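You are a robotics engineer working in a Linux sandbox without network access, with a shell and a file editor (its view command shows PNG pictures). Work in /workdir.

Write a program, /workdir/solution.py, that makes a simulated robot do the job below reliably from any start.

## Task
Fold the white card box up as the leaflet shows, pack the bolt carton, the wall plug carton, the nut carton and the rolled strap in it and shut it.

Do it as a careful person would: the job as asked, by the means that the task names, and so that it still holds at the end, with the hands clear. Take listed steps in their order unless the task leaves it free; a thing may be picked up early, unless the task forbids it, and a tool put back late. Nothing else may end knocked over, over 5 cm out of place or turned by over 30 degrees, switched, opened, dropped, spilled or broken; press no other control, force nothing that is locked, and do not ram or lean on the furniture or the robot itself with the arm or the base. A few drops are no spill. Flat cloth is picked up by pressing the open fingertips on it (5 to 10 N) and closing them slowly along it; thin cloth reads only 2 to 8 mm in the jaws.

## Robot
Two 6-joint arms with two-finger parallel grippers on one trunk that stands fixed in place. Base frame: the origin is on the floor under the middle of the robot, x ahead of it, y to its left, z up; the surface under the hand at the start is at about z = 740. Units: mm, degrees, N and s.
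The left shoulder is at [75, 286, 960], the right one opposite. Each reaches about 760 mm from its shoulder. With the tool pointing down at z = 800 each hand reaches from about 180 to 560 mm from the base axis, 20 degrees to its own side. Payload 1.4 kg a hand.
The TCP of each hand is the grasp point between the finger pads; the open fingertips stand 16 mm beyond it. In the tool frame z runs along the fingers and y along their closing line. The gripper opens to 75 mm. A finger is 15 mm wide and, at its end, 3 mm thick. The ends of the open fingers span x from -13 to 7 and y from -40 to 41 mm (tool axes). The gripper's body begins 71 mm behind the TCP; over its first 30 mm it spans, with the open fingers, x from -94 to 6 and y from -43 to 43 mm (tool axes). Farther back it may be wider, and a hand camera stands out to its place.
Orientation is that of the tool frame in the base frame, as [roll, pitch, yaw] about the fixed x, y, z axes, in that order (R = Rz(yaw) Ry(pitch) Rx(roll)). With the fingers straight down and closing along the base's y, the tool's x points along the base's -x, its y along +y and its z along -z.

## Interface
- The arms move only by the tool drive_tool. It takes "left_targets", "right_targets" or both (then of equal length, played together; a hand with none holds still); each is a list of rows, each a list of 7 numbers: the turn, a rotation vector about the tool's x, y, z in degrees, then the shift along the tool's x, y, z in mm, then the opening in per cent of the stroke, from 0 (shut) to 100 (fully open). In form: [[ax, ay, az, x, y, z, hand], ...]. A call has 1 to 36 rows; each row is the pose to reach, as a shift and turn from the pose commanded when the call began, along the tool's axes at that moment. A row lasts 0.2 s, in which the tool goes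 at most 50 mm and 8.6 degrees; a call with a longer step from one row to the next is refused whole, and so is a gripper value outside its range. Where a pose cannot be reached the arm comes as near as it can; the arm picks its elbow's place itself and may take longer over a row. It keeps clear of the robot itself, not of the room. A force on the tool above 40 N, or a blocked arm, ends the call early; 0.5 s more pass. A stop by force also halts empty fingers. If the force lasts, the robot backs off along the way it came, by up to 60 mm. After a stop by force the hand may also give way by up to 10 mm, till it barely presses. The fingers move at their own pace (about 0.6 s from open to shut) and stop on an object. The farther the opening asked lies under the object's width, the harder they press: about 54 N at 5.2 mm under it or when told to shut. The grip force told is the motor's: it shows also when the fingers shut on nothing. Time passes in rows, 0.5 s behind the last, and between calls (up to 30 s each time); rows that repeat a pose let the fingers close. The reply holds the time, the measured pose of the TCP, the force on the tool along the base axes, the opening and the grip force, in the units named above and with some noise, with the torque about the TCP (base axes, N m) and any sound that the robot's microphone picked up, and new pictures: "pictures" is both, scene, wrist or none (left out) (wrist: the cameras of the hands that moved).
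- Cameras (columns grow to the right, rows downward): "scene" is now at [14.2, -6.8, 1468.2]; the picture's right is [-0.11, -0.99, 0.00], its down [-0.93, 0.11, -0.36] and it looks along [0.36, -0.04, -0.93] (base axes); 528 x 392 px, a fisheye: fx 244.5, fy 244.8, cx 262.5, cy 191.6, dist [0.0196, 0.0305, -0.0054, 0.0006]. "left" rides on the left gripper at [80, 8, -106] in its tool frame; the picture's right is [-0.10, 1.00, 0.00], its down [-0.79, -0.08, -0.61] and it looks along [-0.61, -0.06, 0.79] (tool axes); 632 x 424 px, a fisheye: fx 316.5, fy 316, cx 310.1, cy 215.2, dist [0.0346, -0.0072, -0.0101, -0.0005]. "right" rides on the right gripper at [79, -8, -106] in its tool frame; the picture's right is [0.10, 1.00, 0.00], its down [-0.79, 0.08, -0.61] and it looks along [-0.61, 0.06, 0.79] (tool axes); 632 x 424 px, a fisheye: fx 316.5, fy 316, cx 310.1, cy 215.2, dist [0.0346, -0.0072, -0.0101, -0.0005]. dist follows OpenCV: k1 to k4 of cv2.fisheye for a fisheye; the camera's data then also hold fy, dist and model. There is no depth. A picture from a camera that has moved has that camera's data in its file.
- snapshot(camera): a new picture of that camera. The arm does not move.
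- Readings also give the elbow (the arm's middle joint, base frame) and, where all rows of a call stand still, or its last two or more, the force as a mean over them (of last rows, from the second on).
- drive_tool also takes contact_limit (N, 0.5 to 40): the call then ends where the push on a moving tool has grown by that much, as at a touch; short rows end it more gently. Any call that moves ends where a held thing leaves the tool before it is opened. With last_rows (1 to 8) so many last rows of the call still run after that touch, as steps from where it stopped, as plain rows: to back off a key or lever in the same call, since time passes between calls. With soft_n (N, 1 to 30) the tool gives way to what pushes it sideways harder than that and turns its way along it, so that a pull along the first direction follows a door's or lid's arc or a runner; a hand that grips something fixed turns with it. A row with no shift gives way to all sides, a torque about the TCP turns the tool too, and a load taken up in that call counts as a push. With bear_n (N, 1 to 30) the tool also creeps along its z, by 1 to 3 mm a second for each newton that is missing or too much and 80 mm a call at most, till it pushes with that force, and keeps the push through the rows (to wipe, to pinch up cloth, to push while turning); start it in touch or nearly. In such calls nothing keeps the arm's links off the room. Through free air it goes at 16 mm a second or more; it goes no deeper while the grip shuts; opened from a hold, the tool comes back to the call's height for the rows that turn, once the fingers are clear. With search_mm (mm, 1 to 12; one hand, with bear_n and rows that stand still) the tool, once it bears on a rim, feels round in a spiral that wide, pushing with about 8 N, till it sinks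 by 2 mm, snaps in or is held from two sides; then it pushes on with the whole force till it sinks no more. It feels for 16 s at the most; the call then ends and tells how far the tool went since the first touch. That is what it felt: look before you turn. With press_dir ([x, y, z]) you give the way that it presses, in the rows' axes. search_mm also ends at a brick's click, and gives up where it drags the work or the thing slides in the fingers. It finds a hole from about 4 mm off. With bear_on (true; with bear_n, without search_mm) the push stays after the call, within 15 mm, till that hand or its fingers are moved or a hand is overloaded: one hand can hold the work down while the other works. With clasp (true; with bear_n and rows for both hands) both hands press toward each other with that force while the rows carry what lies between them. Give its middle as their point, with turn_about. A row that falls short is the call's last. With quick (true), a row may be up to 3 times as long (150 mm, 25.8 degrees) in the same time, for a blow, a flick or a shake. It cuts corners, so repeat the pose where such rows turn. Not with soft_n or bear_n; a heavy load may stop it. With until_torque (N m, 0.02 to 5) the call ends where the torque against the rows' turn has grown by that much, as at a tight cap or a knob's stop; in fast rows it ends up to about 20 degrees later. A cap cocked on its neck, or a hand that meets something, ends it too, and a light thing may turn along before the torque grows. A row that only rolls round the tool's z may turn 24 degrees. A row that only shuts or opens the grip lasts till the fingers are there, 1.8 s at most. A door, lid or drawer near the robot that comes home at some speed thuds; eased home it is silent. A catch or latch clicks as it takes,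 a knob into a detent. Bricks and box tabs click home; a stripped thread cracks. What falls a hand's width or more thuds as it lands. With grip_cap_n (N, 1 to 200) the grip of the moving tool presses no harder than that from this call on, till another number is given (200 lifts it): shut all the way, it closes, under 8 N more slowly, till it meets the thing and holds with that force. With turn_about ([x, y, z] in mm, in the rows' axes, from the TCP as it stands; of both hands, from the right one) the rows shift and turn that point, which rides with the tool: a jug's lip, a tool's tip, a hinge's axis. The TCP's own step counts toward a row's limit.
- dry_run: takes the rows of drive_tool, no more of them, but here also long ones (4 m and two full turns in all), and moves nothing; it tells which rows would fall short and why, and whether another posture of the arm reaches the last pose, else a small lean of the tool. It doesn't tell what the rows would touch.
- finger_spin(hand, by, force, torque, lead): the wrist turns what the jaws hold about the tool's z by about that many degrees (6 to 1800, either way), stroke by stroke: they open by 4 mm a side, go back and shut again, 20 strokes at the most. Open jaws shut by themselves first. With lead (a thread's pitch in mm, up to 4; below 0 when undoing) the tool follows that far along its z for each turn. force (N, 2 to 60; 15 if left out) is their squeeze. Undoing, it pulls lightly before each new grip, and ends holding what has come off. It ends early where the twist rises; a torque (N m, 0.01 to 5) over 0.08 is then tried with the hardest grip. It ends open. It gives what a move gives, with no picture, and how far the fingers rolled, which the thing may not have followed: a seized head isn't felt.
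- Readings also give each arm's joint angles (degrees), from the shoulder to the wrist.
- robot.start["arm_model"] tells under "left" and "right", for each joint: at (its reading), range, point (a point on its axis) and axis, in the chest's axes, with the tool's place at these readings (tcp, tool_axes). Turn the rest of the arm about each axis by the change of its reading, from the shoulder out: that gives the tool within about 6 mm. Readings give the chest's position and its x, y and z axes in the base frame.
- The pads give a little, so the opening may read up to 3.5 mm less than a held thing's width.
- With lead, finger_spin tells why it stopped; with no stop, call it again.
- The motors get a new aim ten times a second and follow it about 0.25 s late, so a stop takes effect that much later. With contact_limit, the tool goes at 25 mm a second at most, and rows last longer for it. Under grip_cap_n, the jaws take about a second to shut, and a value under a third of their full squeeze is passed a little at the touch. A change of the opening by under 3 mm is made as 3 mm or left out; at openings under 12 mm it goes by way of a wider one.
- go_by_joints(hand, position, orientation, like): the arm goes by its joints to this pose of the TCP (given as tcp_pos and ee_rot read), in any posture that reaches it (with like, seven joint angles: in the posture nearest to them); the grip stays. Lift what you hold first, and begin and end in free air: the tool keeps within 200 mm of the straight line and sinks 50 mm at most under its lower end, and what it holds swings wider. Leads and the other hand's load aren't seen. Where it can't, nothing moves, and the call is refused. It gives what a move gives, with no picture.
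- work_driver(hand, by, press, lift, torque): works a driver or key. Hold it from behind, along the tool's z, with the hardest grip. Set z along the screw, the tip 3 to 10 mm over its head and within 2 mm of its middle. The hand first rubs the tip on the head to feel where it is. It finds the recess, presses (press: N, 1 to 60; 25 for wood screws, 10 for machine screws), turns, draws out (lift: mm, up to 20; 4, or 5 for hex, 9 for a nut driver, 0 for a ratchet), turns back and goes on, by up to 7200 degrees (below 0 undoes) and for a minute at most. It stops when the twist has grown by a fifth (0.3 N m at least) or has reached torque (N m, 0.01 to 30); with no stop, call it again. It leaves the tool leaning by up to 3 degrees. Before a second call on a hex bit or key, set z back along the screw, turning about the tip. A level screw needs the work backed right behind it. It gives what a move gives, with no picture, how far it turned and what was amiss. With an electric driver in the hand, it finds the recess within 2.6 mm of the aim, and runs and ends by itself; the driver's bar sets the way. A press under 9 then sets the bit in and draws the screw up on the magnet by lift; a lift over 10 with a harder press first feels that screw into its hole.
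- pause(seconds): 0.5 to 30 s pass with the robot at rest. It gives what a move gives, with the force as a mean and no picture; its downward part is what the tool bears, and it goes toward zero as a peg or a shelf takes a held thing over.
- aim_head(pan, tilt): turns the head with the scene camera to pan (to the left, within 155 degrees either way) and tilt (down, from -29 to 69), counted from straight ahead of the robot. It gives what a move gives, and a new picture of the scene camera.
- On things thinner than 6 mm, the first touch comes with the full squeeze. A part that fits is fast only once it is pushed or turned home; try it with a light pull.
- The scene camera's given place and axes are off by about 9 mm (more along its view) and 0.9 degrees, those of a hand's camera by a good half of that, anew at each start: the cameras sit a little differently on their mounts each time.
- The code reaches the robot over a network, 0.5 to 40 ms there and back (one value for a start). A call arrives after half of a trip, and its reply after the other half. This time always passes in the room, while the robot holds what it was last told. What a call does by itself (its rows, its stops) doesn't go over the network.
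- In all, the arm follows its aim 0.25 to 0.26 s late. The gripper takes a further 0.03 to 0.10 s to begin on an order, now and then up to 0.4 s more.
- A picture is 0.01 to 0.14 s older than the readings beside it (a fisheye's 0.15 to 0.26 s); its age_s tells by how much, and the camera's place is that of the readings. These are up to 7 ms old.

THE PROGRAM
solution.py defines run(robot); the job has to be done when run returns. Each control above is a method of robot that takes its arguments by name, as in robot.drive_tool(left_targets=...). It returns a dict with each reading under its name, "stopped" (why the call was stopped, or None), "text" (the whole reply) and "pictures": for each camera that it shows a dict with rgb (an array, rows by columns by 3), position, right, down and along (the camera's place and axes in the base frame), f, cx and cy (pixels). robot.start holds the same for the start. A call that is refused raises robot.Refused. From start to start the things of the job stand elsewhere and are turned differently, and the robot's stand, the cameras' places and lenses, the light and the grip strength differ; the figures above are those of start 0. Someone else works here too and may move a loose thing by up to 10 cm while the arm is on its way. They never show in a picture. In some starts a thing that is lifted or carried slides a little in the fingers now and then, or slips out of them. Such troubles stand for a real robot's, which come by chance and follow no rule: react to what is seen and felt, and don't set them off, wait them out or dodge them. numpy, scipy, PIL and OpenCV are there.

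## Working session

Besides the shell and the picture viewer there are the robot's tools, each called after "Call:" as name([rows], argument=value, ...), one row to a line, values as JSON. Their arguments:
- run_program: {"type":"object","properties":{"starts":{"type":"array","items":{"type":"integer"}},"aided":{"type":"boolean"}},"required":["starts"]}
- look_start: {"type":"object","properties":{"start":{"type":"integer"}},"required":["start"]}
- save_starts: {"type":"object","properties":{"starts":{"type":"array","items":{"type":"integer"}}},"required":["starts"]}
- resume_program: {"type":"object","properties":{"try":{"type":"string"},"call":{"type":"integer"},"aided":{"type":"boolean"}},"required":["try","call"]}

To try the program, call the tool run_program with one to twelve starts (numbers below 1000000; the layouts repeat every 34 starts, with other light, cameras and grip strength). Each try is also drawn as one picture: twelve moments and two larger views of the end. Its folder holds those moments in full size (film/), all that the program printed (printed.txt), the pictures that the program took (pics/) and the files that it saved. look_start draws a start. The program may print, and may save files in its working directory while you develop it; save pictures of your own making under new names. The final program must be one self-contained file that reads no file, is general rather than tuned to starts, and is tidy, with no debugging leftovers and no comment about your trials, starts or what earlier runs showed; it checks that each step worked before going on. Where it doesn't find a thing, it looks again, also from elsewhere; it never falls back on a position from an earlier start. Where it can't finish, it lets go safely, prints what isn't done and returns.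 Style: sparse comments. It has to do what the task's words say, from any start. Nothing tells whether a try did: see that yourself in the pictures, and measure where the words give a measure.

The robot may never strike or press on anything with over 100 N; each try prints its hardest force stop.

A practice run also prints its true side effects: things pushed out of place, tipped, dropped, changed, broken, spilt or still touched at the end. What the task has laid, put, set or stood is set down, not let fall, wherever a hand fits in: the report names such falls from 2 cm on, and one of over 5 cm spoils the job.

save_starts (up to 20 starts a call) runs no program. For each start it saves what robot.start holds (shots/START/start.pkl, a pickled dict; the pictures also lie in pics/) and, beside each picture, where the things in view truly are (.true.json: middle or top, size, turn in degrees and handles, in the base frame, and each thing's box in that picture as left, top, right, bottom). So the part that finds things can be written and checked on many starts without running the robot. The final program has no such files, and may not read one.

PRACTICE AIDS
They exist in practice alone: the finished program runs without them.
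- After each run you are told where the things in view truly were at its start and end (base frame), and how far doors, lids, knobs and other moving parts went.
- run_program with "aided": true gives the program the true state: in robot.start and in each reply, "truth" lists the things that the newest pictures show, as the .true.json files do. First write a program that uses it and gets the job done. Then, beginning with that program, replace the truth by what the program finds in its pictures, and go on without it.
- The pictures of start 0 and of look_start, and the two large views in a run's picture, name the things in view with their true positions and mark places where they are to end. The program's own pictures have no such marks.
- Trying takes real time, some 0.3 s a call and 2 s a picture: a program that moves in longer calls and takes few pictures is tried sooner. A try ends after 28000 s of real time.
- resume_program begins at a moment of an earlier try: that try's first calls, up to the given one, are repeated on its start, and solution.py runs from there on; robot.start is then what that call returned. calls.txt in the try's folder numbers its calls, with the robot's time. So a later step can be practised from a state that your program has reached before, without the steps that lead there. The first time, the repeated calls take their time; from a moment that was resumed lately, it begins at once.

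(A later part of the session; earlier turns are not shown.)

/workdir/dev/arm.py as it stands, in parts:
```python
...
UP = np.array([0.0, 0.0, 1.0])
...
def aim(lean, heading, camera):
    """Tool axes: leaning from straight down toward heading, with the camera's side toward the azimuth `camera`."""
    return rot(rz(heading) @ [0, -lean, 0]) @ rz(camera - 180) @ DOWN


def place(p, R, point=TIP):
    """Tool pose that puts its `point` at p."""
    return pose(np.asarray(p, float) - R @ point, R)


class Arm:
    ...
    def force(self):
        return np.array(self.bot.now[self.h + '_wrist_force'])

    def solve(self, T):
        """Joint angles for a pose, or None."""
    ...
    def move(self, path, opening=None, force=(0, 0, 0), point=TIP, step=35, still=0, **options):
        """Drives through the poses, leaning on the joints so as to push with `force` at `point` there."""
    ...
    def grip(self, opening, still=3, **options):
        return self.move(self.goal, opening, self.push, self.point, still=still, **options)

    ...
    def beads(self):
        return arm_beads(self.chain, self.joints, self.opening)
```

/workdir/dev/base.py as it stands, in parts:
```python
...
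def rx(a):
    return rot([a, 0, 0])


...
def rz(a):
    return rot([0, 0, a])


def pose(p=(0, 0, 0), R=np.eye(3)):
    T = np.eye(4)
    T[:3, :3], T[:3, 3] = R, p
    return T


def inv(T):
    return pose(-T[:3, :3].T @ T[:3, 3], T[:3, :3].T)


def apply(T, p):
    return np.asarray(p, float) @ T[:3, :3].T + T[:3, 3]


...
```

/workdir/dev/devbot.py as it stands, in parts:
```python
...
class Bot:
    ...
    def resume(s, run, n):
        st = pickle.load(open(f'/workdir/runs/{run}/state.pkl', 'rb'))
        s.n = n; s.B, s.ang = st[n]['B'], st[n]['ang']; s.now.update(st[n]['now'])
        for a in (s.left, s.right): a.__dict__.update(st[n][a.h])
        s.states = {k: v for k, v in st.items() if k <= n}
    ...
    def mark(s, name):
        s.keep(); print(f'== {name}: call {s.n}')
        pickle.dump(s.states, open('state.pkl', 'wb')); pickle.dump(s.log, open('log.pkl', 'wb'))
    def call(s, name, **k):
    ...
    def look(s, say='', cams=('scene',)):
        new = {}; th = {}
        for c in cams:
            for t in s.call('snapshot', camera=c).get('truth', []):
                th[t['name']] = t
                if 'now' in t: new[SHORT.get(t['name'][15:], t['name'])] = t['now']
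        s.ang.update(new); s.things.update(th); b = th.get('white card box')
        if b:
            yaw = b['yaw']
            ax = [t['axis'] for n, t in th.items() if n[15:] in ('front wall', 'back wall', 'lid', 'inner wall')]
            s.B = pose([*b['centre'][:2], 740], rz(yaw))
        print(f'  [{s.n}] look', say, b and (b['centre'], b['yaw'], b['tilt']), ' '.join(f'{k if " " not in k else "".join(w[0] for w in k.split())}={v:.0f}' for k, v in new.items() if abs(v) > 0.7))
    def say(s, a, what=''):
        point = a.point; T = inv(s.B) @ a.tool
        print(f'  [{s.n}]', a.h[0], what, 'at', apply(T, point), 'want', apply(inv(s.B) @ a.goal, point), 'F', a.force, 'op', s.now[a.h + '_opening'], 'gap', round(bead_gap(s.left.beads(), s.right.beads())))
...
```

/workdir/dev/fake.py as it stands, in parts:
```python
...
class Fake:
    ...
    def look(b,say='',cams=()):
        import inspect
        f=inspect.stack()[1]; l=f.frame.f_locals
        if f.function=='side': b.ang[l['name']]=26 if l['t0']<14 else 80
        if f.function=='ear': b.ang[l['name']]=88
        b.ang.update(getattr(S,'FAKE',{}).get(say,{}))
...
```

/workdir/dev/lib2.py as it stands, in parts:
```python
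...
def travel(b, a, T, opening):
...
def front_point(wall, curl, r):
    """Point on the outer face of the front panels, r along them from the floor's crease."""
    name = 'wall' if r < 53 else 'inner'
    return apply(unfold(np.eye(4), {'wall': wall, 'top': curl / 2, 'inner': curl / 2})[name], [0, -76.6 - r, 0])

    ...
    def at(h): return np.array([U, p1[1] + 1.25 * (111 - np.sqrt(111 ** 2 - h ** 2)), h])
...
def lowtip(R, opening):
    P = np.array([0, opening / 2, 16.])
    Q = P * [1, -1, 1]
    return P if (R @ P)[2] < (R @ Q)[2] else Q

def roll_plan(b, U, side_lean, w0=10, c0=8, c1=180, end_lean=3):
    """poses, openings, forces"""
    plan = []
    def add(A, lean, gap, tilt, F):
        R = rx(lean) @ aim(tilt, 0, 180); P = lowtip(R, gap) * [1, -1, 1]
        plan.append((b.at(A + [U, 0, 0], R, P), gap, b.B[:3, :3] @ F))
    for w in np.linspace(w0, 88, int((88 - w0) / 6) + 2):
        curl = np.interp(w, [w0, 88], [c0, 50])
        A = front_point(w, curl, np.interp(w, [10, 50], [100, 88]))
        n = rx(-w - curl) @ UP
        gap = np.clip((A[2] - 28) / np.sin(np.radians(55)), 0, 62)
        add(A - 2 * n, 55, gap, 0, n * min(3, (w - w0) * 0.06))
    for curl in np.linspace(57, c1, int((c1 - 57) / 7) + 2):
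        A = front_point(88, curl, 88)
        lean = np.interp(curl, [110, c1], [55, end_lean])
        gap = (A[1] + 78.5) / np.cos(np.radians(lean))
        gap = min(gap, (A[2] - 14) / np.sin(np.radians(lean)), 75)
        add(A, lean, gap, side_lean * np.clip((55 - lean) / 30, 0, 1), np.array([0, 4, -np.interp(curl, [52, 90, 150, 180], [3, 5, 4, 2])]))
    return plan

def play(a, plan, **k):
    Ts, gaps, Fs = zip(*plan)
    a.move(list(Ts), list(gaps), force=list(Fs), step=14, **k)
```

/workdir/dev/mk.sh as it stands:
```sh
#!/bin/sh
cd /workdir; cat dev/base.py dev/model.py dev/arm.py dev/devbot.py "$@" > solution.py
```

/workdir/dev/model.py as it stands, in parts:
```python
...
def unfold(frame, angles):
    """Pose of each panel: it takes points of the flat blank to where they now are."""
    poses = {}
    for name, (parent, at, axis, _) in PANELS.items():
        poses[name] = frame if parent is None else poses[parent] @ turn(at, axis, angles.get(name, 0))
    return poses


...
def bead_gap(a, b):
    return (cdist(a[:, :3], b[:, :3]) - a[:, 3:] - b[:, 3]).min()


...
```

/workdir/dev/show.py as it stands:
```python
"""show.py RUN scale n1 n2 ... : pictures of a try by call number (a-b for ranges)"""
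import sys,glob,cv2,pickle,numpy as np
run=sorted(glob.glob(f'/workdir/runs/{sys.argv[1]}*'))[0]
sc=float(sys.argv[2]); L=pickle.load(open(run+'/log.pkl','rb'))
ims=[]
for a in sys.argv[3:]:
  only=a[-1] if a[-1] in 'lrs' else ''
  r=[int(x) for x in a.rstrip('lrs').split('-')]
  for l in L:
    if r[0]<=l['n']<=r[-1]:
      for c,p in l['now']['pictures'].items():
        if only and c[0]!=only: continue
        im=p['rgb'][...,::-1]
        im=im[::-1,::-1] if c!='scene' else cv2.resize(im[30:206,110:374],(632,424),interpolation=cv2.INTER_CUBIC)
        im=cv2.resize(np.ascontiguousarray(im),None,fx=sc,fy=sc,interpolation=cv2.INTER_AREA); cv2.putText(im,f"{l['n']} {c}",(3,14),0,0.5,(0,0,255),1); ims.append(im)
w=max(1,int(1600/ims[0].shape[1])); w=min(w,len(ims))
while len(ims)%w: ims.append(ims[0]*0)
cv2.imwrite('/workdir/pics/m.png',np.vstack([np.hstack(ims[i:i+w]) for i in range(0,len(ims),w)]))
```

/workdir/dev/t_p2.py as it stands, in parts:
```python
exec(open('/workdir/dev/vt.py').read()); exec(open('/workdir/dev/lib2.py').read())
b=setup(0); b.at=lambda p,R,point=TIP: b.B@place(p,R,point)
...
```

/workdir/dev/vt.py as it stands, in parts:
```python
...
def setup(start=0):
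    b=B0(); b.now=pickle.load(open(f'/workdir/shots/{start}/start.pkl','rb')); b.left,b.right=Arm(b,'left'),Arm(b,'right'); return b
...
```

Call:
resume_program(try="026_start0", call=108, aided=true)

```text
start 0: the program ran to its end; ended at 278 s after 28 calls; force stops 1, the hardest at 40 N; side effects: fittings box is still touched; fittings box roll is still touched; fittings box inner is still touched; picture: runs/028_start0/film.png
truly, at the start (base frame, mm): white card box middle [452.0, 74.0, 741.0], turned -4.0 degrees; bolt carton middle [624.0, -226.0, 763.0], turned -79.0 degrees; white card box inside top [453.0, 76.0, 743.0], turned -4.0 degrees; wall plug carton middle [557.0, -260.0, 763.0], turned -79.0 degrees; nut carton middle [476.0, -225.0, 763.0], turned -79.0 degrees; rolled strap middle [431.0, -311.0, 763.0], turned -79.0 degrees; white card box left side middle [325.0, 84.0, 741.0], turned to 0.0 degrees (shut 90.0, open 0.0); white card box left front ear middle [318.0, -19.0, 741.0], turned to -0.0 degrees (shut 90.0, open 0.0); white card box left back ear middle [332.0, 186.0, 741.0], turned to 0.0 degrees (shut 90.0, open 0.0); wax tin middle [420.0, -415.0, 761.0], turned -90.0 degrees; white card box inner wall middle [441.0, -88.0, 741.0], turned to -0.0 degrees (shut 90.0, open 0.0); fittings board middle [522.0, -247.0, 746.0], turned -79.0 degrees; white card box wall top middle [443.0, -58.0, 741.0], turned to -0.0 degrees (shut 90.0, open 0.0); white card box front wall middle [445.0, -29.0, 741.0], turned to -0.0 degrees (shut 90.0, open 0.0); wax pad middle [380.0, -488.0, 750.0], turned -90.0 degrees; white card box back wall middle [460.0, 178.0, 741.0], turned to -0.0 degrees (shut 90.0, open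 0.0)
truly, at the end (base frame, mm): white card box middle [401.0, 271.0, 741.0], turned 1.0 degrees; bolt carton middle [624.0, -226.0, 763.0], turned -79.0 degrees; white card box inside top [401.0, 273.0, 743.0], turned 1.0 degrees; wall plug carton middle [557.0, -260.0, 763.0], turned -79.0 degrees; rolled strap middle [431.0, -311.0, 763.0], turned -79.0 degrees; white card box wall top middle [403.0, 149.0, 775.0], turned to 17.9 degrees (shut 90.0, open 0.0); white card box front wall middle [403.0, 173.0, 757.0], turned to 35.3 degrees (shut 90.0, open 0.0); white card box inner wall middle [404.0, 138.0, 802.0], turned to 15.9 degrees (shut 90.0, open 0.0); white card box left front ear middle [322.0, 195.0, 775.0], turned to 87.7 degrees (shut 90.0, open 0.0); white card box left back ear middle [319.0, 344.0, 775.0], turned to 88.5 degrees (shut 90.0, open 0.0); white card box back wall middle [399.0, 374.0, 741.0], turned to 0.1 degrees (shut 90.0, open 0.0); white card box left side middle [292.0, 269.0, 767.0], turned to 74.1 degrees (shut 90.0, open 0.0); white card box right front ear middle [484.0, 199.0, 776.0], turned to 88.5 degrees (shut 90.0, open 0.0); white card box right back ear middle [481.0, 347.0, 776.0], turned to 86.4 degrees (shut 90.0, open 0.0); white card box right side middle [511.0, 273.0, 767.0], turned to 72.5 degrees (shut 90.0, open 0.0); white card box lid middle [398.0, 472.0, 742.0], turned to -0.0 degrees (shut 90.0, open 0.0)
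truly, parts that move: white card box left side turns from 90 (shut) to 0 (open) degrees: 0 at the start, 0 to 86.4 on the way, 74.1 at the end; white card box left front ear turns from 90 (shut) to 0 (open) degrees: -0 at the start, -1.1 to 151.2 on the way, 87.7 at the end; white card box left back ear turns from 90 (shut) to 0 (open) degrees: 0 at the start, -0.4 to 152.1 on the way, 88.5 at the end; white card box inner wall turns from 90 (shut) to 0 (open) degrees: -0 at the start, -0.1 to 24.5 on the way, 15.9 at the end; white card box wall top turns from 90 (shut) to 0 (open) degrees: -0 at the start, -0.3 to 24.6 on the way, 17.9 at the end; white card box front wall turns from 90 (shut) to 0 (open) degrees: -0 at the start, -2.5 to 40.5 on the way, 35.3 at the end; white card box back wall turns from 90 (shut) to 0 (open) degrees: -0 at the start, -1.2 to 0.4 on the way, 0.1 at the end; white card box right back ear turns from 90 (shut) to 0 (open) degrees: -1.1 at the start, -1.8 to 151.6 on the way, 86.4 at the end
2.8  2.8 24. ] op 0.0 gap 180
  [113] look held ([400.0, 248.0, 741.0], -1.0, 0) nbe=89 ns=74 fbe=87 nfe=88 fs=73 ffe=89
== held: call 113
  [115] r down at [ -23.6 -196.2   -2.2] want [ -20.  -194.5   -5. ] F [-1.5 -2.   9.4] op 74.8 gap 141
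  [116] r at edge at [ -24.9 -191.3   -1.9] want [ -20.  -187.5   -5. ] F [ 0.2 -5.1  3.7] op 75.0 gap 135
  [117] r up at [ -23.7 -156.4   72.6] want [ -20.  -156.4   70. ] F [-3.6 -7.5  1.2] op 75.0 gap 100
  [118] look up ([400.0, 248.0, 741.0], -1.0, 0) inner=10 top=11 nbe=89 wall=35 ns=74 nfe=88 fbe=87 fs=73 ffe=89
  [120] look lifted ([400.0, 248.0, 741.0], -1.0, 0) nbe=89 wall=12 ns=74 fbe=87 nfe=88 fs=73 ffe=89
== lifted: call 120
0 tips [ -21.9 -160.4   52.8] [ -22.6 -178.6   27.4] F [  0.2 -10.1   4. ] op 31.2 31.12517769973393 gap 187.0
  [123] look  ([400.0, 252.0, 741.0], -1.0, 0) inner=18 top=21 nbe=89 ns=74 wall=12 fbe=87 nfe=88 fs=73 ffe=89
4 tips [ -19.4 -121.    78.1] [ -19.2 -155.2   28.6] F [-0.1 -1.2  0.5] op 60.2 60.58895692186752 gap 138.0
  [125] look  ([400.0, 252.0, 741.0], -1.0, 0) inner=5 top=9 wall=18 nbe=89 ns=74 nfe=88 fbe=87 fs=73 ffe=89
8 tips [-20.6 -90.8  75.4] [ -21.5 -127.7   27.3] F [ -1.1 -12.8   5. ] op 60.6 62.0 gap 108.0
  [127] look  ([400.0, 252.0, 741.0], -1.0, 0) inner=5 top=10 wall=27 nbe=89 nfe=88 ns=74 fbe=87 ffe=89 fs=73
12 tips [-23.  -67.1  57.8] [-23.8 -98.4  19.8] F [ -8.2 -20.   10.6] op 49.2 48.14144983794152 gap 93.0
  [129] look  ([400.0, 253.0, 741.0], -1.0, 0) top=10 wall=40 inner=6 nfe=88 nbe=89 ns=74 ffe=89 fbe=87 fs=73
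16 tips [-22.  -65.2  45.8] [ -22.7 -102.2    1.2] F [ -9.  -28.1  19.7] op 58.0 57.39397094099429 gap 89.0
  [131] look  ([401.0, 255.0, 741.0], 0.0, 0) wall=20 top=25 inner=24 nfe=88 nbe=89 ns=74 ffe=89 fbe=87 fs=73
   STOP right stopped in row 4 (right hand): the force on the tool passed its limit at 40 N (the readings are from after the stop); the commanded pose is now the measured one []
20 tips [-20.7 -72.8  34.4] [ -20.6 -101.9    0.1] F [ 4.1 -3.7  4.2] op 45.0 42.910747032576225 gap 98.0
  [133] look  ([402.0, 261.0, 741.0], 1.0, 0) wall=19 top=20 inner=20 nfe=88 nbe=89 ns=74 ffe=89 fbe=87 fs=73
24 tips [-22.9 -71.4  28.7] [-23.1 -97.2  11.8] F [ 0.4 -9.1  4.5] op 30.8 30.025369840475957 gap 95.0
  [135] look  ([401.0, 271.0, 741.0], 1.0, 0) top=18 wall=35 inner=16 nfe=88 nbe=88 ns=74 ffe=88 fbe=86 fs=72
  [136] look  ([401.0, 271.0, 741.0], 1.0, 0) top=18 wall=35 inner=16 nfe=88 nbe=88 ns=74 ffe=88 fbe=86 fs=72
== curled: call 136
```

```bash
cd /workdir; python3 dev/show.py 028 0.8 118 120 123 125 127 129
```

```text
(no output)
```

View /workdir/pics/m.png

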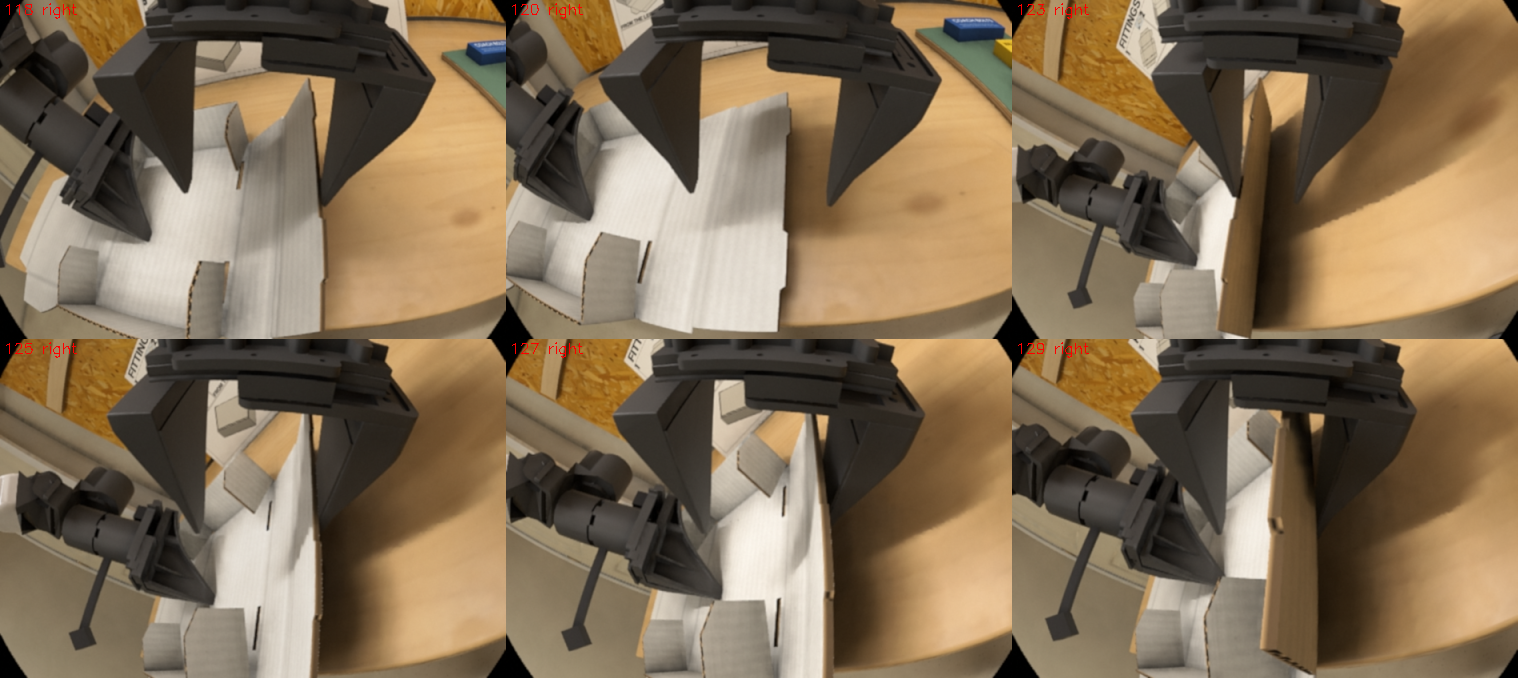

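```bash
cd /workdir; cat > dev/t_r1.py <<'E'
exec(open('/workdir/dev/vt.py').read())
b=setup(0); a=b.right
def ok(B,lean,tilt,U):
    m=999
    for p in ([U,-60,100],[U,-72,22],[U,-55,55]):
        q=a.solve(B@place(p,rx(lean)@aim(tilt,0,180)))
        if q is None: return -1
        m=min(m,q[2]-33,(q-a.chain.lo).min(),(a.chain.hi-q).min())
    return m
for yaw in (0,20):
  for x in (300,340,380,420):
    row=[]
    for y in (100,130,160,190,220,250,280,310):
        B=pose([x,y,740],rz(yaw)); best=None
        for lean in (0,6,12,18,24):
            for tilt in (0,15,25,35,45):
                if ok(B,lean,tilt,-25)>2: best=(lean,tilt); break
            if best: break
        row.append(f'{y}:{best}')
    print(yaw,x,*row)
E
python3 dev/t_r1.py
```

```text
0 300 100:(0, 0) 130:(0, 0) 160:(0, 0) 190:(0, 0) 220:(0, 15) 250:(0, 35) 280:(6, 35) 310:(12, 35)
0 340 100:(0, 0) 130:(0, 0) 160:(0, 0) 190:(0, 15) 220:(0, 25) 250:(0, 35) 280:(6, 35) 310:(12, 45)
0 380 100:(0, 0) 130:(0, 0) 160:(0, 15) 190:(0, 25) 220:(0, 35) 250:(0, 45) 280:(6, 45) 310:(12, 45)
0 420 100:(0, 15) 130:(0, 15) 160:(0, 15) 190:(0, 25) 220:(0, 35) 250:(0, 45) 280:(12, 45) 310:(18, 45)
20 300 100:(0, 0) 130:(0, 0) 160:(0, 0) 190:(0, 15) 220:(0, 15) 250:(0, 25) 280:(0, 35) 310:(0, 45)
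20 340 100:(0, 0) 130:(0, 0) 160:(0, 15) 190:(0, 15) 220:(0, 25) 250:(0, 25) 280:(0, 35) 310:(0, 45)
20 380 100:(0, 0) 130:(0, 15) 160:(0, 15) 190:(0, 25) 220:(0, 25) 250:(0, 35) 280:(0, 45) 310:(0, 45)
20 420 100:(0, 15) 130:(0, 15) 160:(0, 25) 190:(0, 25) 220:(0, 35) 250:(0, 35) 280:(0, 45) 310:(6, 45)
```

```bash
cd /workdir; python3 - <<'E'
s=open('dev/lib2.py').read()
a=s.index('def roll_plan'); b=s.index('def play')
new='''def roll_plan(b, U, tilt, w0=10, c0=0, end_lean=3, d=16):
    """poses, openings, forces"""
    plan = []
    for phi in np.linspace(w0 + c0, 270, int((270 - w0 - c0) / 7) + 2):
        wall = np.interp(phi, [w0 + c0, 54, 80, 103, 130, 152, 200, 230], [w0, 35, 50, 65, 80, 86, 87, 90]); curl = phi - wall
        lean = np.interp(phi, [100, 200], [14, end_lean]); face = 104 - lean
        A = front_point(wall, curl, 111) + d * rx(-max(phi, face)) @ [0, 1, 0]
        gap = (A[1] + 78.1 + np.interp(curl, [90, 130], [12, 0])) * np.clip((phi - 100) / 50, 0, 1) - np.tan(np.radians(lean)) * max(0, 55 - A[2])
        gap = np.clip(gap, 0, 75)
        R = rx(lean) @ aim(np.interp(phi, [30, 150], [tilt / 2, tilt]), 0, 180)
        P = np.array([0, gap / 2 + np.interp(phi, [170, 200], [3, 0]), 16])
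        F = rx(-phi) @ UP * np.interp(curl, [c0, 20, 50, 90, 180], [0.5, 3, 6, 8, 10]) + [0, np.interp(phi, [40, 90], [4, 0]), 0]
        F[1] = np.interp(curl, [90, 130], [F[1], 2])
        plan.append((b.at(A + [U, 0, 0], R, P), gap, b.B[:3, :3] @ F))
    return plan

'''
s=s[:a]+new+s[b:]
open('dev/lib2.py','w').write(s)
E
cat > dev/exp15.py <<'E'
def run(robot):
    b = Bot(robot); L, Rt = b.left, b.right
    b.resume('028_start0', 120)
    w0, c0 = b.ang['wall'], 0; b.ang.update(top=0, inner=0)
    plan = roll_plan(b, -15, 42, w0, c0)
    T0 = plan[0][0]
    travel(b, Rt, pose(b.B[:3, :3] @ [0, -12, 25]) @ T0, 0)
    Rt.move(pose(b.B[:3, :3] @ [0, -9, 0]) @ T0)
    for i in range(0, len(plan), 4):
        play(Rt, plan[i:i + 4], still=1)
        T = inv(b.B) @ Rt.tool; g = b.now['right_opening']; G = inv(b.B) @ Rt.goal
        print(i, 'tip', apply(T, [0, g / 2, 16])[1:], apply(G, [0, Rt.opening / 2, 16])[1:], 'F', Rt.force[1:], 'op', g, round(Rt.opening), b.now['right_grasp_force'], 'gap', bead_gap(L.beads(), Rt.beads()).round())
        b.look('', ('right',))
    b.mark('curled')
    Rt.grip(4); print(b.now['right_opening']); b.look('', ('right', 'left'))
    Rt.grip(30); Rt.move(Rt.goal @ pose([0, 0, -70]), still=1); b.look('', ('right', 'left'))
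    b.mark('rolled')
E
sed -i "s/^        print(f'  \[{s.n}\] look', say.*/        ch = {k: v for k, v in new.items() if abs(v - old.get(k, 0)) > 1.5}\n        print(f'  [{s.n}] look', say, b and ' '.join(f'{x:.0f}' for x in (*b['centre'], b['yaw'], b['tilt'])), ' '.join(f'{k if \" \" not in k else \"\".join(w[0] for w in k.split())}={v:.0f}' for k, v in ch.items())); old.update(ch)/" dev/devbot.py
sed -i "s/^        new = {}; th = {}/        new = {}; th = {}; old = s.__dict__.setdefault('shown', dict(s.ang))/" dev/devbot.py
dev/mk.sh dev/lib2.py dev/exp15.py; python3 dev/fake.py
```

```text
0 tip [-125.3   59.7] [-177.8   35.9] F [ 3.  -0.8] op 75.0 0 0.0 gap 172.0
4 tip [-98.7  89.4] [-151.2   67.4] F [ 3.  -0.8] op 75.0 0 0.0 gap 151.0
8 tip [-65.7 100.6] [-113.9   86.2] F [ 3.  -0.8] op 75.0 0 0.0 gap 113.0
12 tip [-35.2  98.3] [-80.3  90.3] F [ 3.  -0.8] op 75.0 4 0.0 gap 73.0
16 tip [-26.3  79. ] [-54.5  81.5] F [ 3.  -0.8] op 75.0 34 0.0 gap 59.0
20 tip [-37.   49.7] [-43.6  65.4] F [ 3.  -0.8] op 75.0 49 0.0 gap 59.0
24 tip [-33.   30.1] [-40.3  47.5] F [ 3.  -0.8] op 75.0 42 0.0 gap 51.0
28 tip [-25.   18.9] [-45.9  31.6] F [ 3.  -0.8] op 75.0 31 0.0 gap 50.0
32 tip [-25.9  23.8] [-60.   21.4] F [ 3.  -0.8] op 75.0 16 0.0 gap 57.0
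36 tip [-27.5  26.2] [-68.4  19.2] F [ 3.  -0.8] op 75.0 8 0.0 gap 59.0
== curled: call 132
75.0
== rolled: call 135
```

Call:
resume_program(try="028_start0", call=120, aided=true)

```text
start 0: the program ran to its end; ended at 286 s after 29 calls; force stops 0; side effects: fittings box is still touched; fittings box inner is still touched; fittings box right back ear is still touched; picture: runs/029_start0/film.png
truly, at the start (base frame, mm): white card box middle [452.0, 74.0, 741.0], turned -4.0 degrees; bolt carton middle [624.0, -226.0, 763.0], turned -79.0 degrees; white card box inside top [453.0, 76.0, 743.0], turned -4.0 degrees; wall plug carton middle [557.0, -260.0, 763.0], turned -79.0 degrees; nut carton middle [476.0, -225.0, 763.0], turned -79.0 degrees; rolled strap middle [431.0, -311.0, 763.0], turned -79.0 degrees; white card box left side middle [325.0, 84.0, 741.0], turned to 0.0 degrees (shut 90.0, open 0.0); white card box left front ear middle [318.0, -19.0, 741.0], turned to -0.0 degrees (shut 90.0, open 0.0); white card box left back ear middle [332.0, 186.0, 741.0], turned to 0.0 degrees (shut 90.0, open 0.0); wax tin middle [420.0, -415.0, 761.0], turned -90.0 degrees; white card box inner wall middle [441.0, -88.0, 741.0], turned to -0.0 degrees (shut 90.0, open 0.0); fittings board middle [522.0, -247.0, 746.0], turned -79.0 degrees; white card box wall top middle [443.0, -58.0, 741.0], turned to -0.0 degrees (shut 90.0, open 0.0); white card box front wall middle [445.0, -29.0, 741.0], turned to -0.0 degrees (shut 90.0, open 0.0); wax pad middle [380.0, -488.0, 750.0], turned -90.0 degrees; white card box back wall middle [460.0, 178.0, 741.0], turned to -0.0 degrees (shut 90.0, open 0.0)
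truly, at the end (base frame, mm): white card box middle [399.0, 247.0, 741.0], turned -1.0 degrees; bolt carton middle [624.0, -226.0, 763.0], turned -79.0 degrees; white card box inside top [399.0, 249.0, 743.0], turned -1.0 degrees; wall plug carton middle [557.0, -260.0, 763.0], turned -79.0 degrees; nut carton middle [476.0, -225.0, 763.0], turned -79.0 degrees; rolled strap middle [431.0, -311.0, 763.0], turned -79.0 degrees; white card box left front ear middle [305.0, 188.0, 778.0], turned to 114.0 degrees (shut 90.0, open 0.0); white card box inner wall middle [397.0, 179.0, 802.0], turned to 1.7 degrees (shut 90.0, open 0.0); white card box back wall middle [401.0, 351.0, 742.0], turned to 0.2 degrees (shut 90.0, open 0.0); white card box wall top middle [397.0, 151.0, 791.0], turned to 92.0 degrees (shut 90.0, open 0.0); white card box left back ear middle [311.0, 323.0, 779.0], turned to 88.6 degrees (shut 90.0, open 0.0); white card box front wall middle [397.0, 159.0, 766.0], turned to 64.6 degrees (shut 90.0, open 0.0); white card box left side middle [284.0, 250.0, 764.0], turned to 58.9 degrees (shut 90.0, open 0.0); white card box right side middle [513.0, 245.0, 765.0], turned to 62.8 degrees (shut 90.0, open 0.0); white card box right front ear middle [487.0, 183.0, 777.0], turned to 112.6 degrees (shut 90.0, open 0.0); white card box lid middle [404.0, 449.0, 742.0], turned to -0.2 degrees (shut 90.0, open 0.0)
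truly, parts that move: white card box left side turns from 90 (shut) to 0 (open) degrees: 0 at the start, 0 to 74.3 on the way, 58.9 at the end; white card box left front ear turns from 90 (shut) to 0 (open) degrees: -0 at the start, -0 to 171.9 on the way, 114 at the end; white card box left back ear turns from 90 (shut) to 0 (open) degrees: 0 at the start, 0 to 88.6 on the way, 88.6 at the end; white card box inner wall turns from 90 (shut) to 0 (open) degrees: -0 at the start, -7.1 to 12.7 on the way, 1.7 at the end; white card box wall top turns from 90 (shut) to 0 (open) degrees: -0 at the start, -0 to 153.6 on the way, 92 at the end; white card box front wall turns from 90 (shut) to 0 (open) degrees: -0 at the start, -1.1 to 109.4 on the way, 64.6 at the end; white card box back wall turns from 90 (shut) to 0 (open) degrees: -0 at the start, -0 to 0.2 on the way, 0.2 at the end; white card box right front ear turns from 90 (shut) to 0 (open) degrees: 88.7 at the start, 88.6 to 172 on the way, 112.6 at the end
0 tip [-175.9   40. ] [-177.8   35.9] F [-4.6  0.6] op 0.0 0 38.4 gap 179.0
  [124] look  400 248 741 -1 0 inner=4 top=5 wall=27
4 tip [-143.3   74.4] [-151.2   67.4] F [-4.  -0.9] op 0.0 0 37.5 gap 159.0
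  [126] look  400 248 741 -1 0 inner=8 top=10 wall=48
8 tip [-105.2   91.6] [-113.9   86.2] F [-5.3  1. ] op 0.0 0 38.1 gap 114.0
  [128] look  400 247 741 -1 0 inner=6 top=7 wall=72
12 tip [-71.4  92.5] [-79.3  90.3] F [-4.5  1.9] op 4.0 4 0.0 gap 75.0
  [130] look  400 247 741 -1 0 wall=94 nfe=102 ffe=101
16 tip [-46.7  83.4] [-53.5  81.5] F [-5.2  6.4] op 34.4 34 0.0 gap 58.0
  [132] look  400 247 741 -1 0 inner=12 top=17 wall=104 nfe=143 ns=69 fs=70 ffe=146
20 tip [-36.   66.3] [-42.6  65.4] F [-1.   7.3] op 49.2 49 0.5 gap 50.0
  [134] look  400 247 741 -1 0 top=50 wall=106 nfe=145 ns=66 fs=66
24 tip [-30.3  47.4] [-39.3  47.5] F [-1.5  5.8] op 42.2 42 0.8 gap 40.0
  [136] look  400 247 741 -1 0 top=85 inner=10 wall=109 nfe=163 ns=63 fs=63 ffe=163
28 tip [-39.7  36.2] [-44.9  31.6] F [ 0.3 14.3] op 29.8 31 3.6 gap 47.0
  [138] look  400 247 741 -1 0 top=107 inner=9 nfe=172 ns=61 ffe=172
32 tip [-55.9  34.6] [-59.   21.4] F [-3.3 14.6] op 18.2 16 21.1 gap 61.0
  [140] look  400 247 741 -1 0 top=138 wall=101 inner=-4 nfe=170 ns=60 ffe=170
36 tip [-68.1  34.3] [-67.4  19.2] F [-2.5 15. ] op 13.0 8 35.5 gap 66.0
  [142] look  400 247 741 -1 0 top=154 wall=89 inner=-7 nfe=165 ffe=166
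== curled: call 142
13.0
  [145] look  400 247 741 -1 0 
  [149] look  399 247 741 -1 0 nfe=114 inner=2 top=92 wall=65 ffe=113
== rolled: call 149
```

```bash
cd /workdir; python3 - <<'E'
s=open('dev/lib2.py').read()
a=s.index('def roll_plan'); b=s.index('def play')
new='''def roll_plan(b, U, tilt, w0=10, c0=0, lean=2, d=12):
    """poses, openings, forces"""
    plan = []
    for phi in np.linspace(w0 + c0, 270, int((270 - w0 - c0) / 7) + 2):
        wall = np.interp(phi, [w0 + c0, 45, 77, 100, 128, 156, 178, 207, 238, 270], [w0, w0 + 3, 22, 32, 50, 68, 78, 82, 88, 90]); curl = phi - wall
        A = front_point(wall, curl, 111) + d * rx(-max(phi, 104 - lean)) @ [0, 1, 0]
        top = front_point(wall, 0, 52.9)
        gap = (A[1] - 3 - top[1] + np.interp(phi, [170, 205], [10, 0])) * np.clip((phi - 110) / 50, 0, 1) - np.tan(np.radians(lean)) * max(0, 55 - A[2]) + np.interp(phi, [170, 200], [0, 3])
        gap = np.clip(gap, 0, 75)
        R = rx(lean) @ aim(np.interp(phi, [30, 150], [tilt / 2, tilt]), 0, 180)
        P = np.array([5, gap / 2 + np.interp(phi, [170, 200], [3, 0]), 16])
        F = [0, np.interp(phi, [w0, 40, 100, 160, 200], [1, 3, 2.5, 1, 1]), np.interp(phi, [w0, 40, 100, 180, 230, 270], [0, 0, -2, -4, -4, -1])]
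        plan.append((b.at(A + [U, 0, 0], R, P), gap, b.B[:3, :3] @ F))
    return plan

'''
s=s[:a]+new+s[b:]
open('dev/lib2.py','w').write(s)
E
dev/mk.sh dev/lib2.py dev/exp15.py; python3 dev/fake.py
```

```text
0 tip [-137.5   42.7] [-183.5   33.9] F [ 3.  -0.8] op 75.0 0 0.0 gap 142.0
4 tip [-117.6   64.7] [-163.8   57.2] F [ 3.  -0.8] op 75.0 0 0.0 gap 126.0
8 tip [-92.1  73.4] [-135.4   73.4] F [ 3.  -0.8] op 75.0 0 0.0 gap 96.0
12 tip [-64.   80.3] [-103.5   82.7] F [ 3.  -0.8] op 75.0 3 0.0 gap 66.0
16 tip [-45.4  77.9] [-73.1  81.4] F [ 3.  -0.8] op 75.0 28 0.0 gap 52.0
20 tip [-39.1  60.4] [-50.3  68.3] F [ 3.  -0.8] op 75.0 50 0.0 gap 50.0
24 tip [-25.5  42.6] [-42.4  49.2] F [ 3.  -0.8] op 75.0 45 0.0 gap 45.0
28 tip [-27.7  21.8] [-46.8  32. ] F [ 3.  -0.8] op 75.0 34 0.0 gap 49.0
32 tip [-29.6  22.1] [-60.   20.9] F [ 3.  -0.8] op 75.0 18 0.0 gap 55.0
36 tip [-32.1  21.6] [-68.5  18.5] F [ 3.  -0.8] op 75.0 8 0.0 gap 58.0
== curled: call 132
75.0
== rolled: call 135
```

Call:
resume_program(try="028_start0", call=120, aided=true)

```text
start 0: the program ran to its end; ended at 285 s after 29 calls; force stops 0; side effects: fittings box is still touched; fittings box inner is still touched; picture: runs/030_start0/film.png
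truly, at the start (base frame, mm): white card box middle [452.0, 74.0, 741.0], turned -4.0 degrees; bolt carton middle [624.0, -226.0, 763.0], turned -79.0 degrees; white card box inside top [453.0, 76.0, 743.0], turned -4.0 degrees; wall plug carton middle [557.0, -260.0, 763.0], turned -79.0 degrees; nut carton middle [476.0, -225.0, 763.0], turned -79.0 degrees; rolled strap middle [431.0, -311.0, 763.0], turned -79.0 degrees; white card box left side middle [325.0, 84.0, 741.0], turned to 0.0 degrees (shut 90.0, open 0.0); white card box left front ear middle [318.0, -19.0, 741.0], turned to -0.0 degrees (shut 90.0, open 0.0); white card box left back ear middle [332.0, 186.0, 741.0], turned to 0.0 degrees (shut 90.0, open 0.0); wax tin middle [420.0, -415.0, 761.0], turned -90.0 degrees; white card box inner wall middle [441.0, -88.0, 741.0], turned to -0.0 degrees (shut 90.0, open 0.0); fittings board middle [522.0, -247.0, 746.0], turned -79.0 degrees; white card box wall top middle [443.0, -58.0, 741.0], turned to -0.0 degrees (shut 90.0, open 0.0); white card box front wall middle [445.0, -29.0, 741.0], turned to -0.0 degrees (shut 90.0, open 0.0); wax pad middle [380.0, -488.0, 750.0], turned -90.0 degrees; white card box back wall middle [460.0, 178.0, 741.0], turned to -0.0 degrees (shut 90.0, open 0.0)
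truly, at the end (base frame, mm): white card box middle [400.0, 247.0, 741.0], turned -1.0 degrees; bolt carton middle [624.0, -226.0, 763.0], turned -79.0 degrees; white card box inside top [400.0, 249.0, 743.0], turned -1.0 degrees; wall plug carton middle [557.0, -260.0, 763.0], turned -79.0 degrees; nut carton middle [476.0, -225.0, 763.0], turned -79.0 degrees; rolled strap middle [431.0, -311.0, 763.0], turned -79.0 degrees; white card box left front ear middle [318.0, 180.0, 774.0], turned to 97.8 degrees (shut 90.0, open 0.0); white card box inner wall middle [399.0, 193.0, 811.0], turned to 7.3 degrees (shut 90.0, open 0.0); white card box wall top middle [398.0, 168.0, 796.0], turned to 59.4 degrees (shut 90.0, open 0.0); white card box back wall middle [401.0, 351.0, 741.0], turned to 0.2 degrees (shut 90.0, open 0.0); white card box left back ear middle [321.0, 323.0, 774.0], turned to 88.6 degrees (shut 90.0, open 0.0); white card box front wall middle [398.0, 168.0, 768.0], turned to 83.8 degrees (shut 90.0, open 0.0); white card box left side middle [291.0, 249.0, 767.0], turned to 75.5 degrees (shut 90.0, open 0.0); white card box right back ear middle [481.0, 321.0, 775.0], turned to 86.9 degrees (shut 90.0, open 0.0); white card box right side middle [508.0, 246.0, 767.0], turned to 74.4 degrees (shut 90.0, open 0.0); white card box right front ear middle [479.0, 177.0, 775.0], turned to 98.9 degrees (shut 90.0, open 0.0)
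truly, parts that move: white card box left side turns from 90 (shut) to 0 (open) degrees: 0 at the start, 0 to 85.6 on the way, 75.5 at the end; white card box left front ear turns from 90 (shut) to 0 (open) degrees: -0 at the start, -0 to 134.4 on the way, 97.8 at the end; white card box left back ear turns from 90 (shut) to 0 (open) degrees: 0 at the start, 0 to 88.6 on the way, 88.6 at the end; white card box inner wall turns from 90 (shut) to 0 (open) degrees: -0 at the start, -0 to 15.8 on the way, 7.3 at the end; white card box wall top turns from 90 (shut) to 0 (open) degrees: -0 at the start, -0 to 77.2 on the way, 59.4 at the end; white card box front wall turns from 90 (shut) to 0 (open) degrees: -0 at the start, -0 to 93.2 on the way, 83.8 at the end; white card box back wall turns from 90 (shut) to 0 (open) degrees: -0 at the start, -0 to 0.2 on the way, 0.2 at the end; white card box right back ear turns from 90 (shut) to 0 (open) degrees: 86.9 at the start, 86.9 to 86.9 on the way, 86.9 at the end
0 tip [-183.1   35. ] [-183.5   33.9] F [-2.4 -1.9] op 0.0 0 41.3 gap 144.0
  [124] look  400 247 741 -1 0 inner=2 top=3 wall=22
4 tip [-168.9   57.3] [-162.8   57.2] F [-3.6  0.2] op 0.0 0 41.4 gap 129.0
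  [126] look  400 247 741 -1 0 inner=6 top=7 wall=31
8 tip [-150.9   74.2] [-134.4   73.4] F [-7.1  3.8] op 0.0 0 41.6 gap 103.0
  [128] look  400 247 741 -1 0 inner=12 top=13 wall=38
12 tip [-111.2   81.9] [-102.5   82.7] F [-7.4  2.4] op 3.6 3 0.0 gap 69.0
  [130] look  400 247 741 -1 0 inner=16 top=52
16 tip [-79.2  79.5] [-72.1  81.4] F [-5.8  3.2] op 27.8 28 0.1 gap 54.0
  [132] look  400 247 741 -1 0 top=72 wall=52
20 tip [-46.5  70.5] [-49.3  68.3] F [-4.3  4.5] op 49.6 50 0.1 gap 46.0
  [134] look  400 247 741 -1 0 inner=13 top=75 wall=78 nfe=110 ns=76 ffe=113 fs=75
24 tip [-34.1  59. ] [-41.4  49.2] F [-6.3 12. ] op 46.4 45 0.1 gap 41.0
  [136] look  400 247 741 -1 0 wall=92 nfe=134 ns=86 ffe=138 fs=85
28 tip [-42.4  56.6] [-45.8  32. ] F [-5.5 22.5] op 34.2 34 3.7 gap 44.0
  [138] look  400 247 741 -1 0 
32 tip [-55.2  55.3] [-59.   20.9] F [-2.8 16.7] op 18.6 18 2.7 gap 50.0
  [140] look  400 247 741 -1 0 top=77 inner=9
36 tip [-59.7  54.9] [-67.5  18.5] F [-0.7 16. ] op 9.2 8 0.6 gap 52.0
  [142] look  400 247 741 -1 0 inner=6 ffe=132 nfe=133
== curled: call 142
4.8
  [145] look  400 247 741 -1 0 ns=84
  [149] look  400 247 741 -1 0 nfe=98 top=59 wall=84 ns=76 fs=74 ffe=99
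== rolled: call 149
```

```bash
cd /workdir; python3 - <<'E'
s=open('dev/lib2.py').read()
a=s.index('def roll_plan'); b=s.index('def play')
new='''def front_pose(wall, top, inner): return unfold(np.eye(4), dict(wall=wall, top=top, inner=inner))['inner']

def front_crease(b, a, U=-20, tilt=30, bend=95):
    G = place([U, -187.5 + 18, 1.5], rx(90) @ aim(tilt, 0, 180))
    R = (front_pose(42, 5, 5) @ G)[:3, :3]; P = lowtip(R, 36); slope = rx(-52) @ [0, 1, 0]
    w0 = b.ang['wall']
    def edge(w, c): return apply(front_pose(w, c / 2, c / 2), [U, -187.5, 0])
    p0 = edge(w0, 0) + 18 * slope
    travel(b, a, b.at(p0 + [0, -30, 25], R, P), 36)
    a.move([b.at(p0 + [0, -14, 0], R, P)] + [b.at(edge(w, 10 * (w - w0) / (42 - w0)) + 18 * slope, R, P) for w in np.linspace(w0, 42, 5)], point=P, step=12)
    b.look('under', (a.h,))
    a.move([b.B @ front_pose(42, 5, 5) @ G @ pose([0, np.sign(P[1]) * -(g - 3) / 2, 0]) for g in (24, 12, 3, 3)], [24, 12, 3, 0], still=2); b.say(a, 'pinched'); b.look('', (a.h,))
    a.move([b.B @ front_pose(np.interp(t, [0, 0.6], [42, 4]), 5, 5 + t * (bend - 5)) @ G for t in np.linspace(0, 1, 14)], still=2)
    b.call('pause', seconds=3); b.say(a, 'bent'); b.look('bent', (a.h,))
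    T = b.B @ front_pose(15, 0, 0.62 * bend) @ G
    a.move(T, still=1); a.grip(30); a.move(T @ pose([0, 0, -35])); b.look('creased', (a.h,))

def roll_plan(b, U, tilt, w0, t0, i0, lean=2, d=12):
    """poses, openings, forces"""
    keys = np.array([(w0, t0, i0), (w0 + 8, t0 + 5, i0 + 14), (45, 11, 80), (80, 13, 82), (87, 13, 88), (88, 22, 112), (90, 55, 105), (90, 90, 90)], float)
    phis = keys.sum(1); plan = []
    for phi in np.linspace(phis[0], 270, int((270 - phis[0]) / 7) + 2):
        wall, top, inner = (np.interp(phi, phis, k) for k in keys.T)
        A = apply(front_pose(wall, top, inner), [0, -187.5, 0]) + d * rx(-max(phi, 104 - lean)) @ [0, 1, 0]
        rim = front_point(wall, 0, 52.9)
        gap = (A[1] - 3 - rim[1] + np.interp(phi, [170, 205], [10, 0])) * np.clip((phi - 110) / 50, 0, 1) - np.tan(np.radians(lean)) * max(0, 55 - A[2]) + np.interp(phi, [170, 200], [0, 3])
        gap = np.clip(gap, 0, 75)
        R = rx(lean) @ aim(np.interp(phi, [30, 150], [tilt / 2, tilt]), 0, 180)
        P = np.array([5, gap / 2 + np.interp(phi, [170, 200], [3, 0]), 16])
        F = [0, np.interp(phi, [phis[0], 100, 160, 200], [0.5, 2.5, 2, 1]), np.interp(phi, [100, 180, 230, 270], [0, -4, -4, -1])]
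        plan.append((b.at(A + [U, 0, 0], R, P), gap, b.B[:3, :3] @ F))
    return plan

'''
s=s[:a]+new+s[b:]
open('dev/lib2.py','w').write(s)
E
cat > dev/exp15.py <<'E'
FAKE = {'creased': dict(wall=17, top=0, inner=53), 'under': dict(wall=42, top=5, inner=5)}
def run(robot):
    b = Bot(robot); L, Rt = b.left, b.right
    b.resume('028_start0', 120); b.ang.update(top=0, inner=0)
    front_crease(b, Rt); b.mark('creased')
    plan = roll_plan(b, -15, 42, b.ang['wall'], b.ang['top'], b.ang['inner'])
    T0 = plan[0][0]
    travel(b, Rt, pose(b.B[:3, :3] @ [0, -14, 25]) @ T0, 0)
    Rt.move(pose(b.B[:3, :3] @ [0, -10, 0]) @ T0)
    for i in range(0, len(plan), 4):
        play(Rt, plan[i:i + 4], still=1)
        T = inv(b.B) @ Rt.tool; g = b.now['right_opening']; G = inv(b.B) @ Rt.goal
        print(i, 'tip', apply(T, [0, g / 2, 16])[1:], apply(G, [0, Rt.opening / 2, 16])[1:], 'F', Rt.force[1:], 'op', g, round(Rt.opening), b.now['right_grasp_force'], 'gap', bead_gap(L.beads(), Rt.beads()).round())
        b.look('', ('right',))
    b.mark('curled')
    Rt.grip(4); print(b.now['right_opening']); b.look('', ('right', 'left'))
    Rt.grip(30); Rt.move(Rt.goal @ pose([0, 0, -70]), still=1); b.look('', ('right', 'left'))
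    b.mark('rolled')
E
dev/mk.sh dev/lib2.py dev/exp15.py; python3 dev/fake.py 1
```

```text
  [123] r pinched at [ -20.4 -140.7   70.3] want [ -20. -141.   68.] F [ 3.7  3.  -0.8] op 75.0 gap 159
   LOW elbow, gap, limit right [23.  50.4 12.9] [ 60.3  78.   23.   75.1 122.6  56.4]
  [125] r bent at [ -20.4 -129.8   37.1] want [ -20.  -128.1   38.5] F [ 3.7  3.  -0.8] op 75.0 gap 51
== creased: call 128
0 tip [-95.5  68.9] [-137.8   67.3] F [ 3.  -0.8] op 75.0 0 0.0 gap 100.0
4 tip [-68.4  76.2] [-110.2   75.4] F [ 3.  -0.8] op 75.0 3 0.0 gap 73.0
8 tip [-50.7  75.9] [-82.2  76.8] F [ 3.  -0.8] op 75.0 27 0.0 gap 60.0
12 tip [-35.8  62.7] [-50.9  69.4] F [ 3.  -0.8] op 75.0 47 0.0 gap 48.0
16 tip [-21.3  45.2] [-40.4  51.6] F [ 3.  -0.8] op 75.0 41 0.0 gap 44.0
20 tip [-28.1  24.7] [-47.9  35.3] F [ 3.  -0.8] op 75.0 31 0.0 gap 51.0
24 tip [-28.9  23.9] [-59.8  22.9] F [ 3.  -0.8] op 75.0 17 0.0 gap 55.0
28 tip [-31.8  21.6] [-68.5  18.6] F [ 3.  -0.8] op 75.0 8 0.0 gap 58.0
== curled: call 138
75.0
== rolled: call 141
```

```bash
cd /workdir; sed -i 's/def front_crease(b, a, U=-20, tilt=30, bend=95)/def front_crease(b, a, U=-20, tilt=45, bend=92)/' dev/lib2.py; dev/mk.sh dev/lib2.py dev/exp15.py; python3 dev/fake.py 1 | head -5
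```

```text
  [123] r pinched at [ -21.5 -142.1   64.2] want [ -20. -141.   68.] F [ 3.7  3.  -0.8] op 75.0 gap 162
  [125] r bent at [ -20.2 -131.    37.6] want [ -20.  -129.8   38.8] F [ 3.7  3.  -0.8] op 75.0 gap 72
== creased: call 128
0 tip [-95.5  68.9] [-137.8   67.3] F [ 3.  -0.8] op 75.0 0 0.0 gap 100.0
4 tip [-68.4  76.2] [-110.2   75.4] F [ 3.  -0.8] op 75.0 3 0.0 gap 73.0
```

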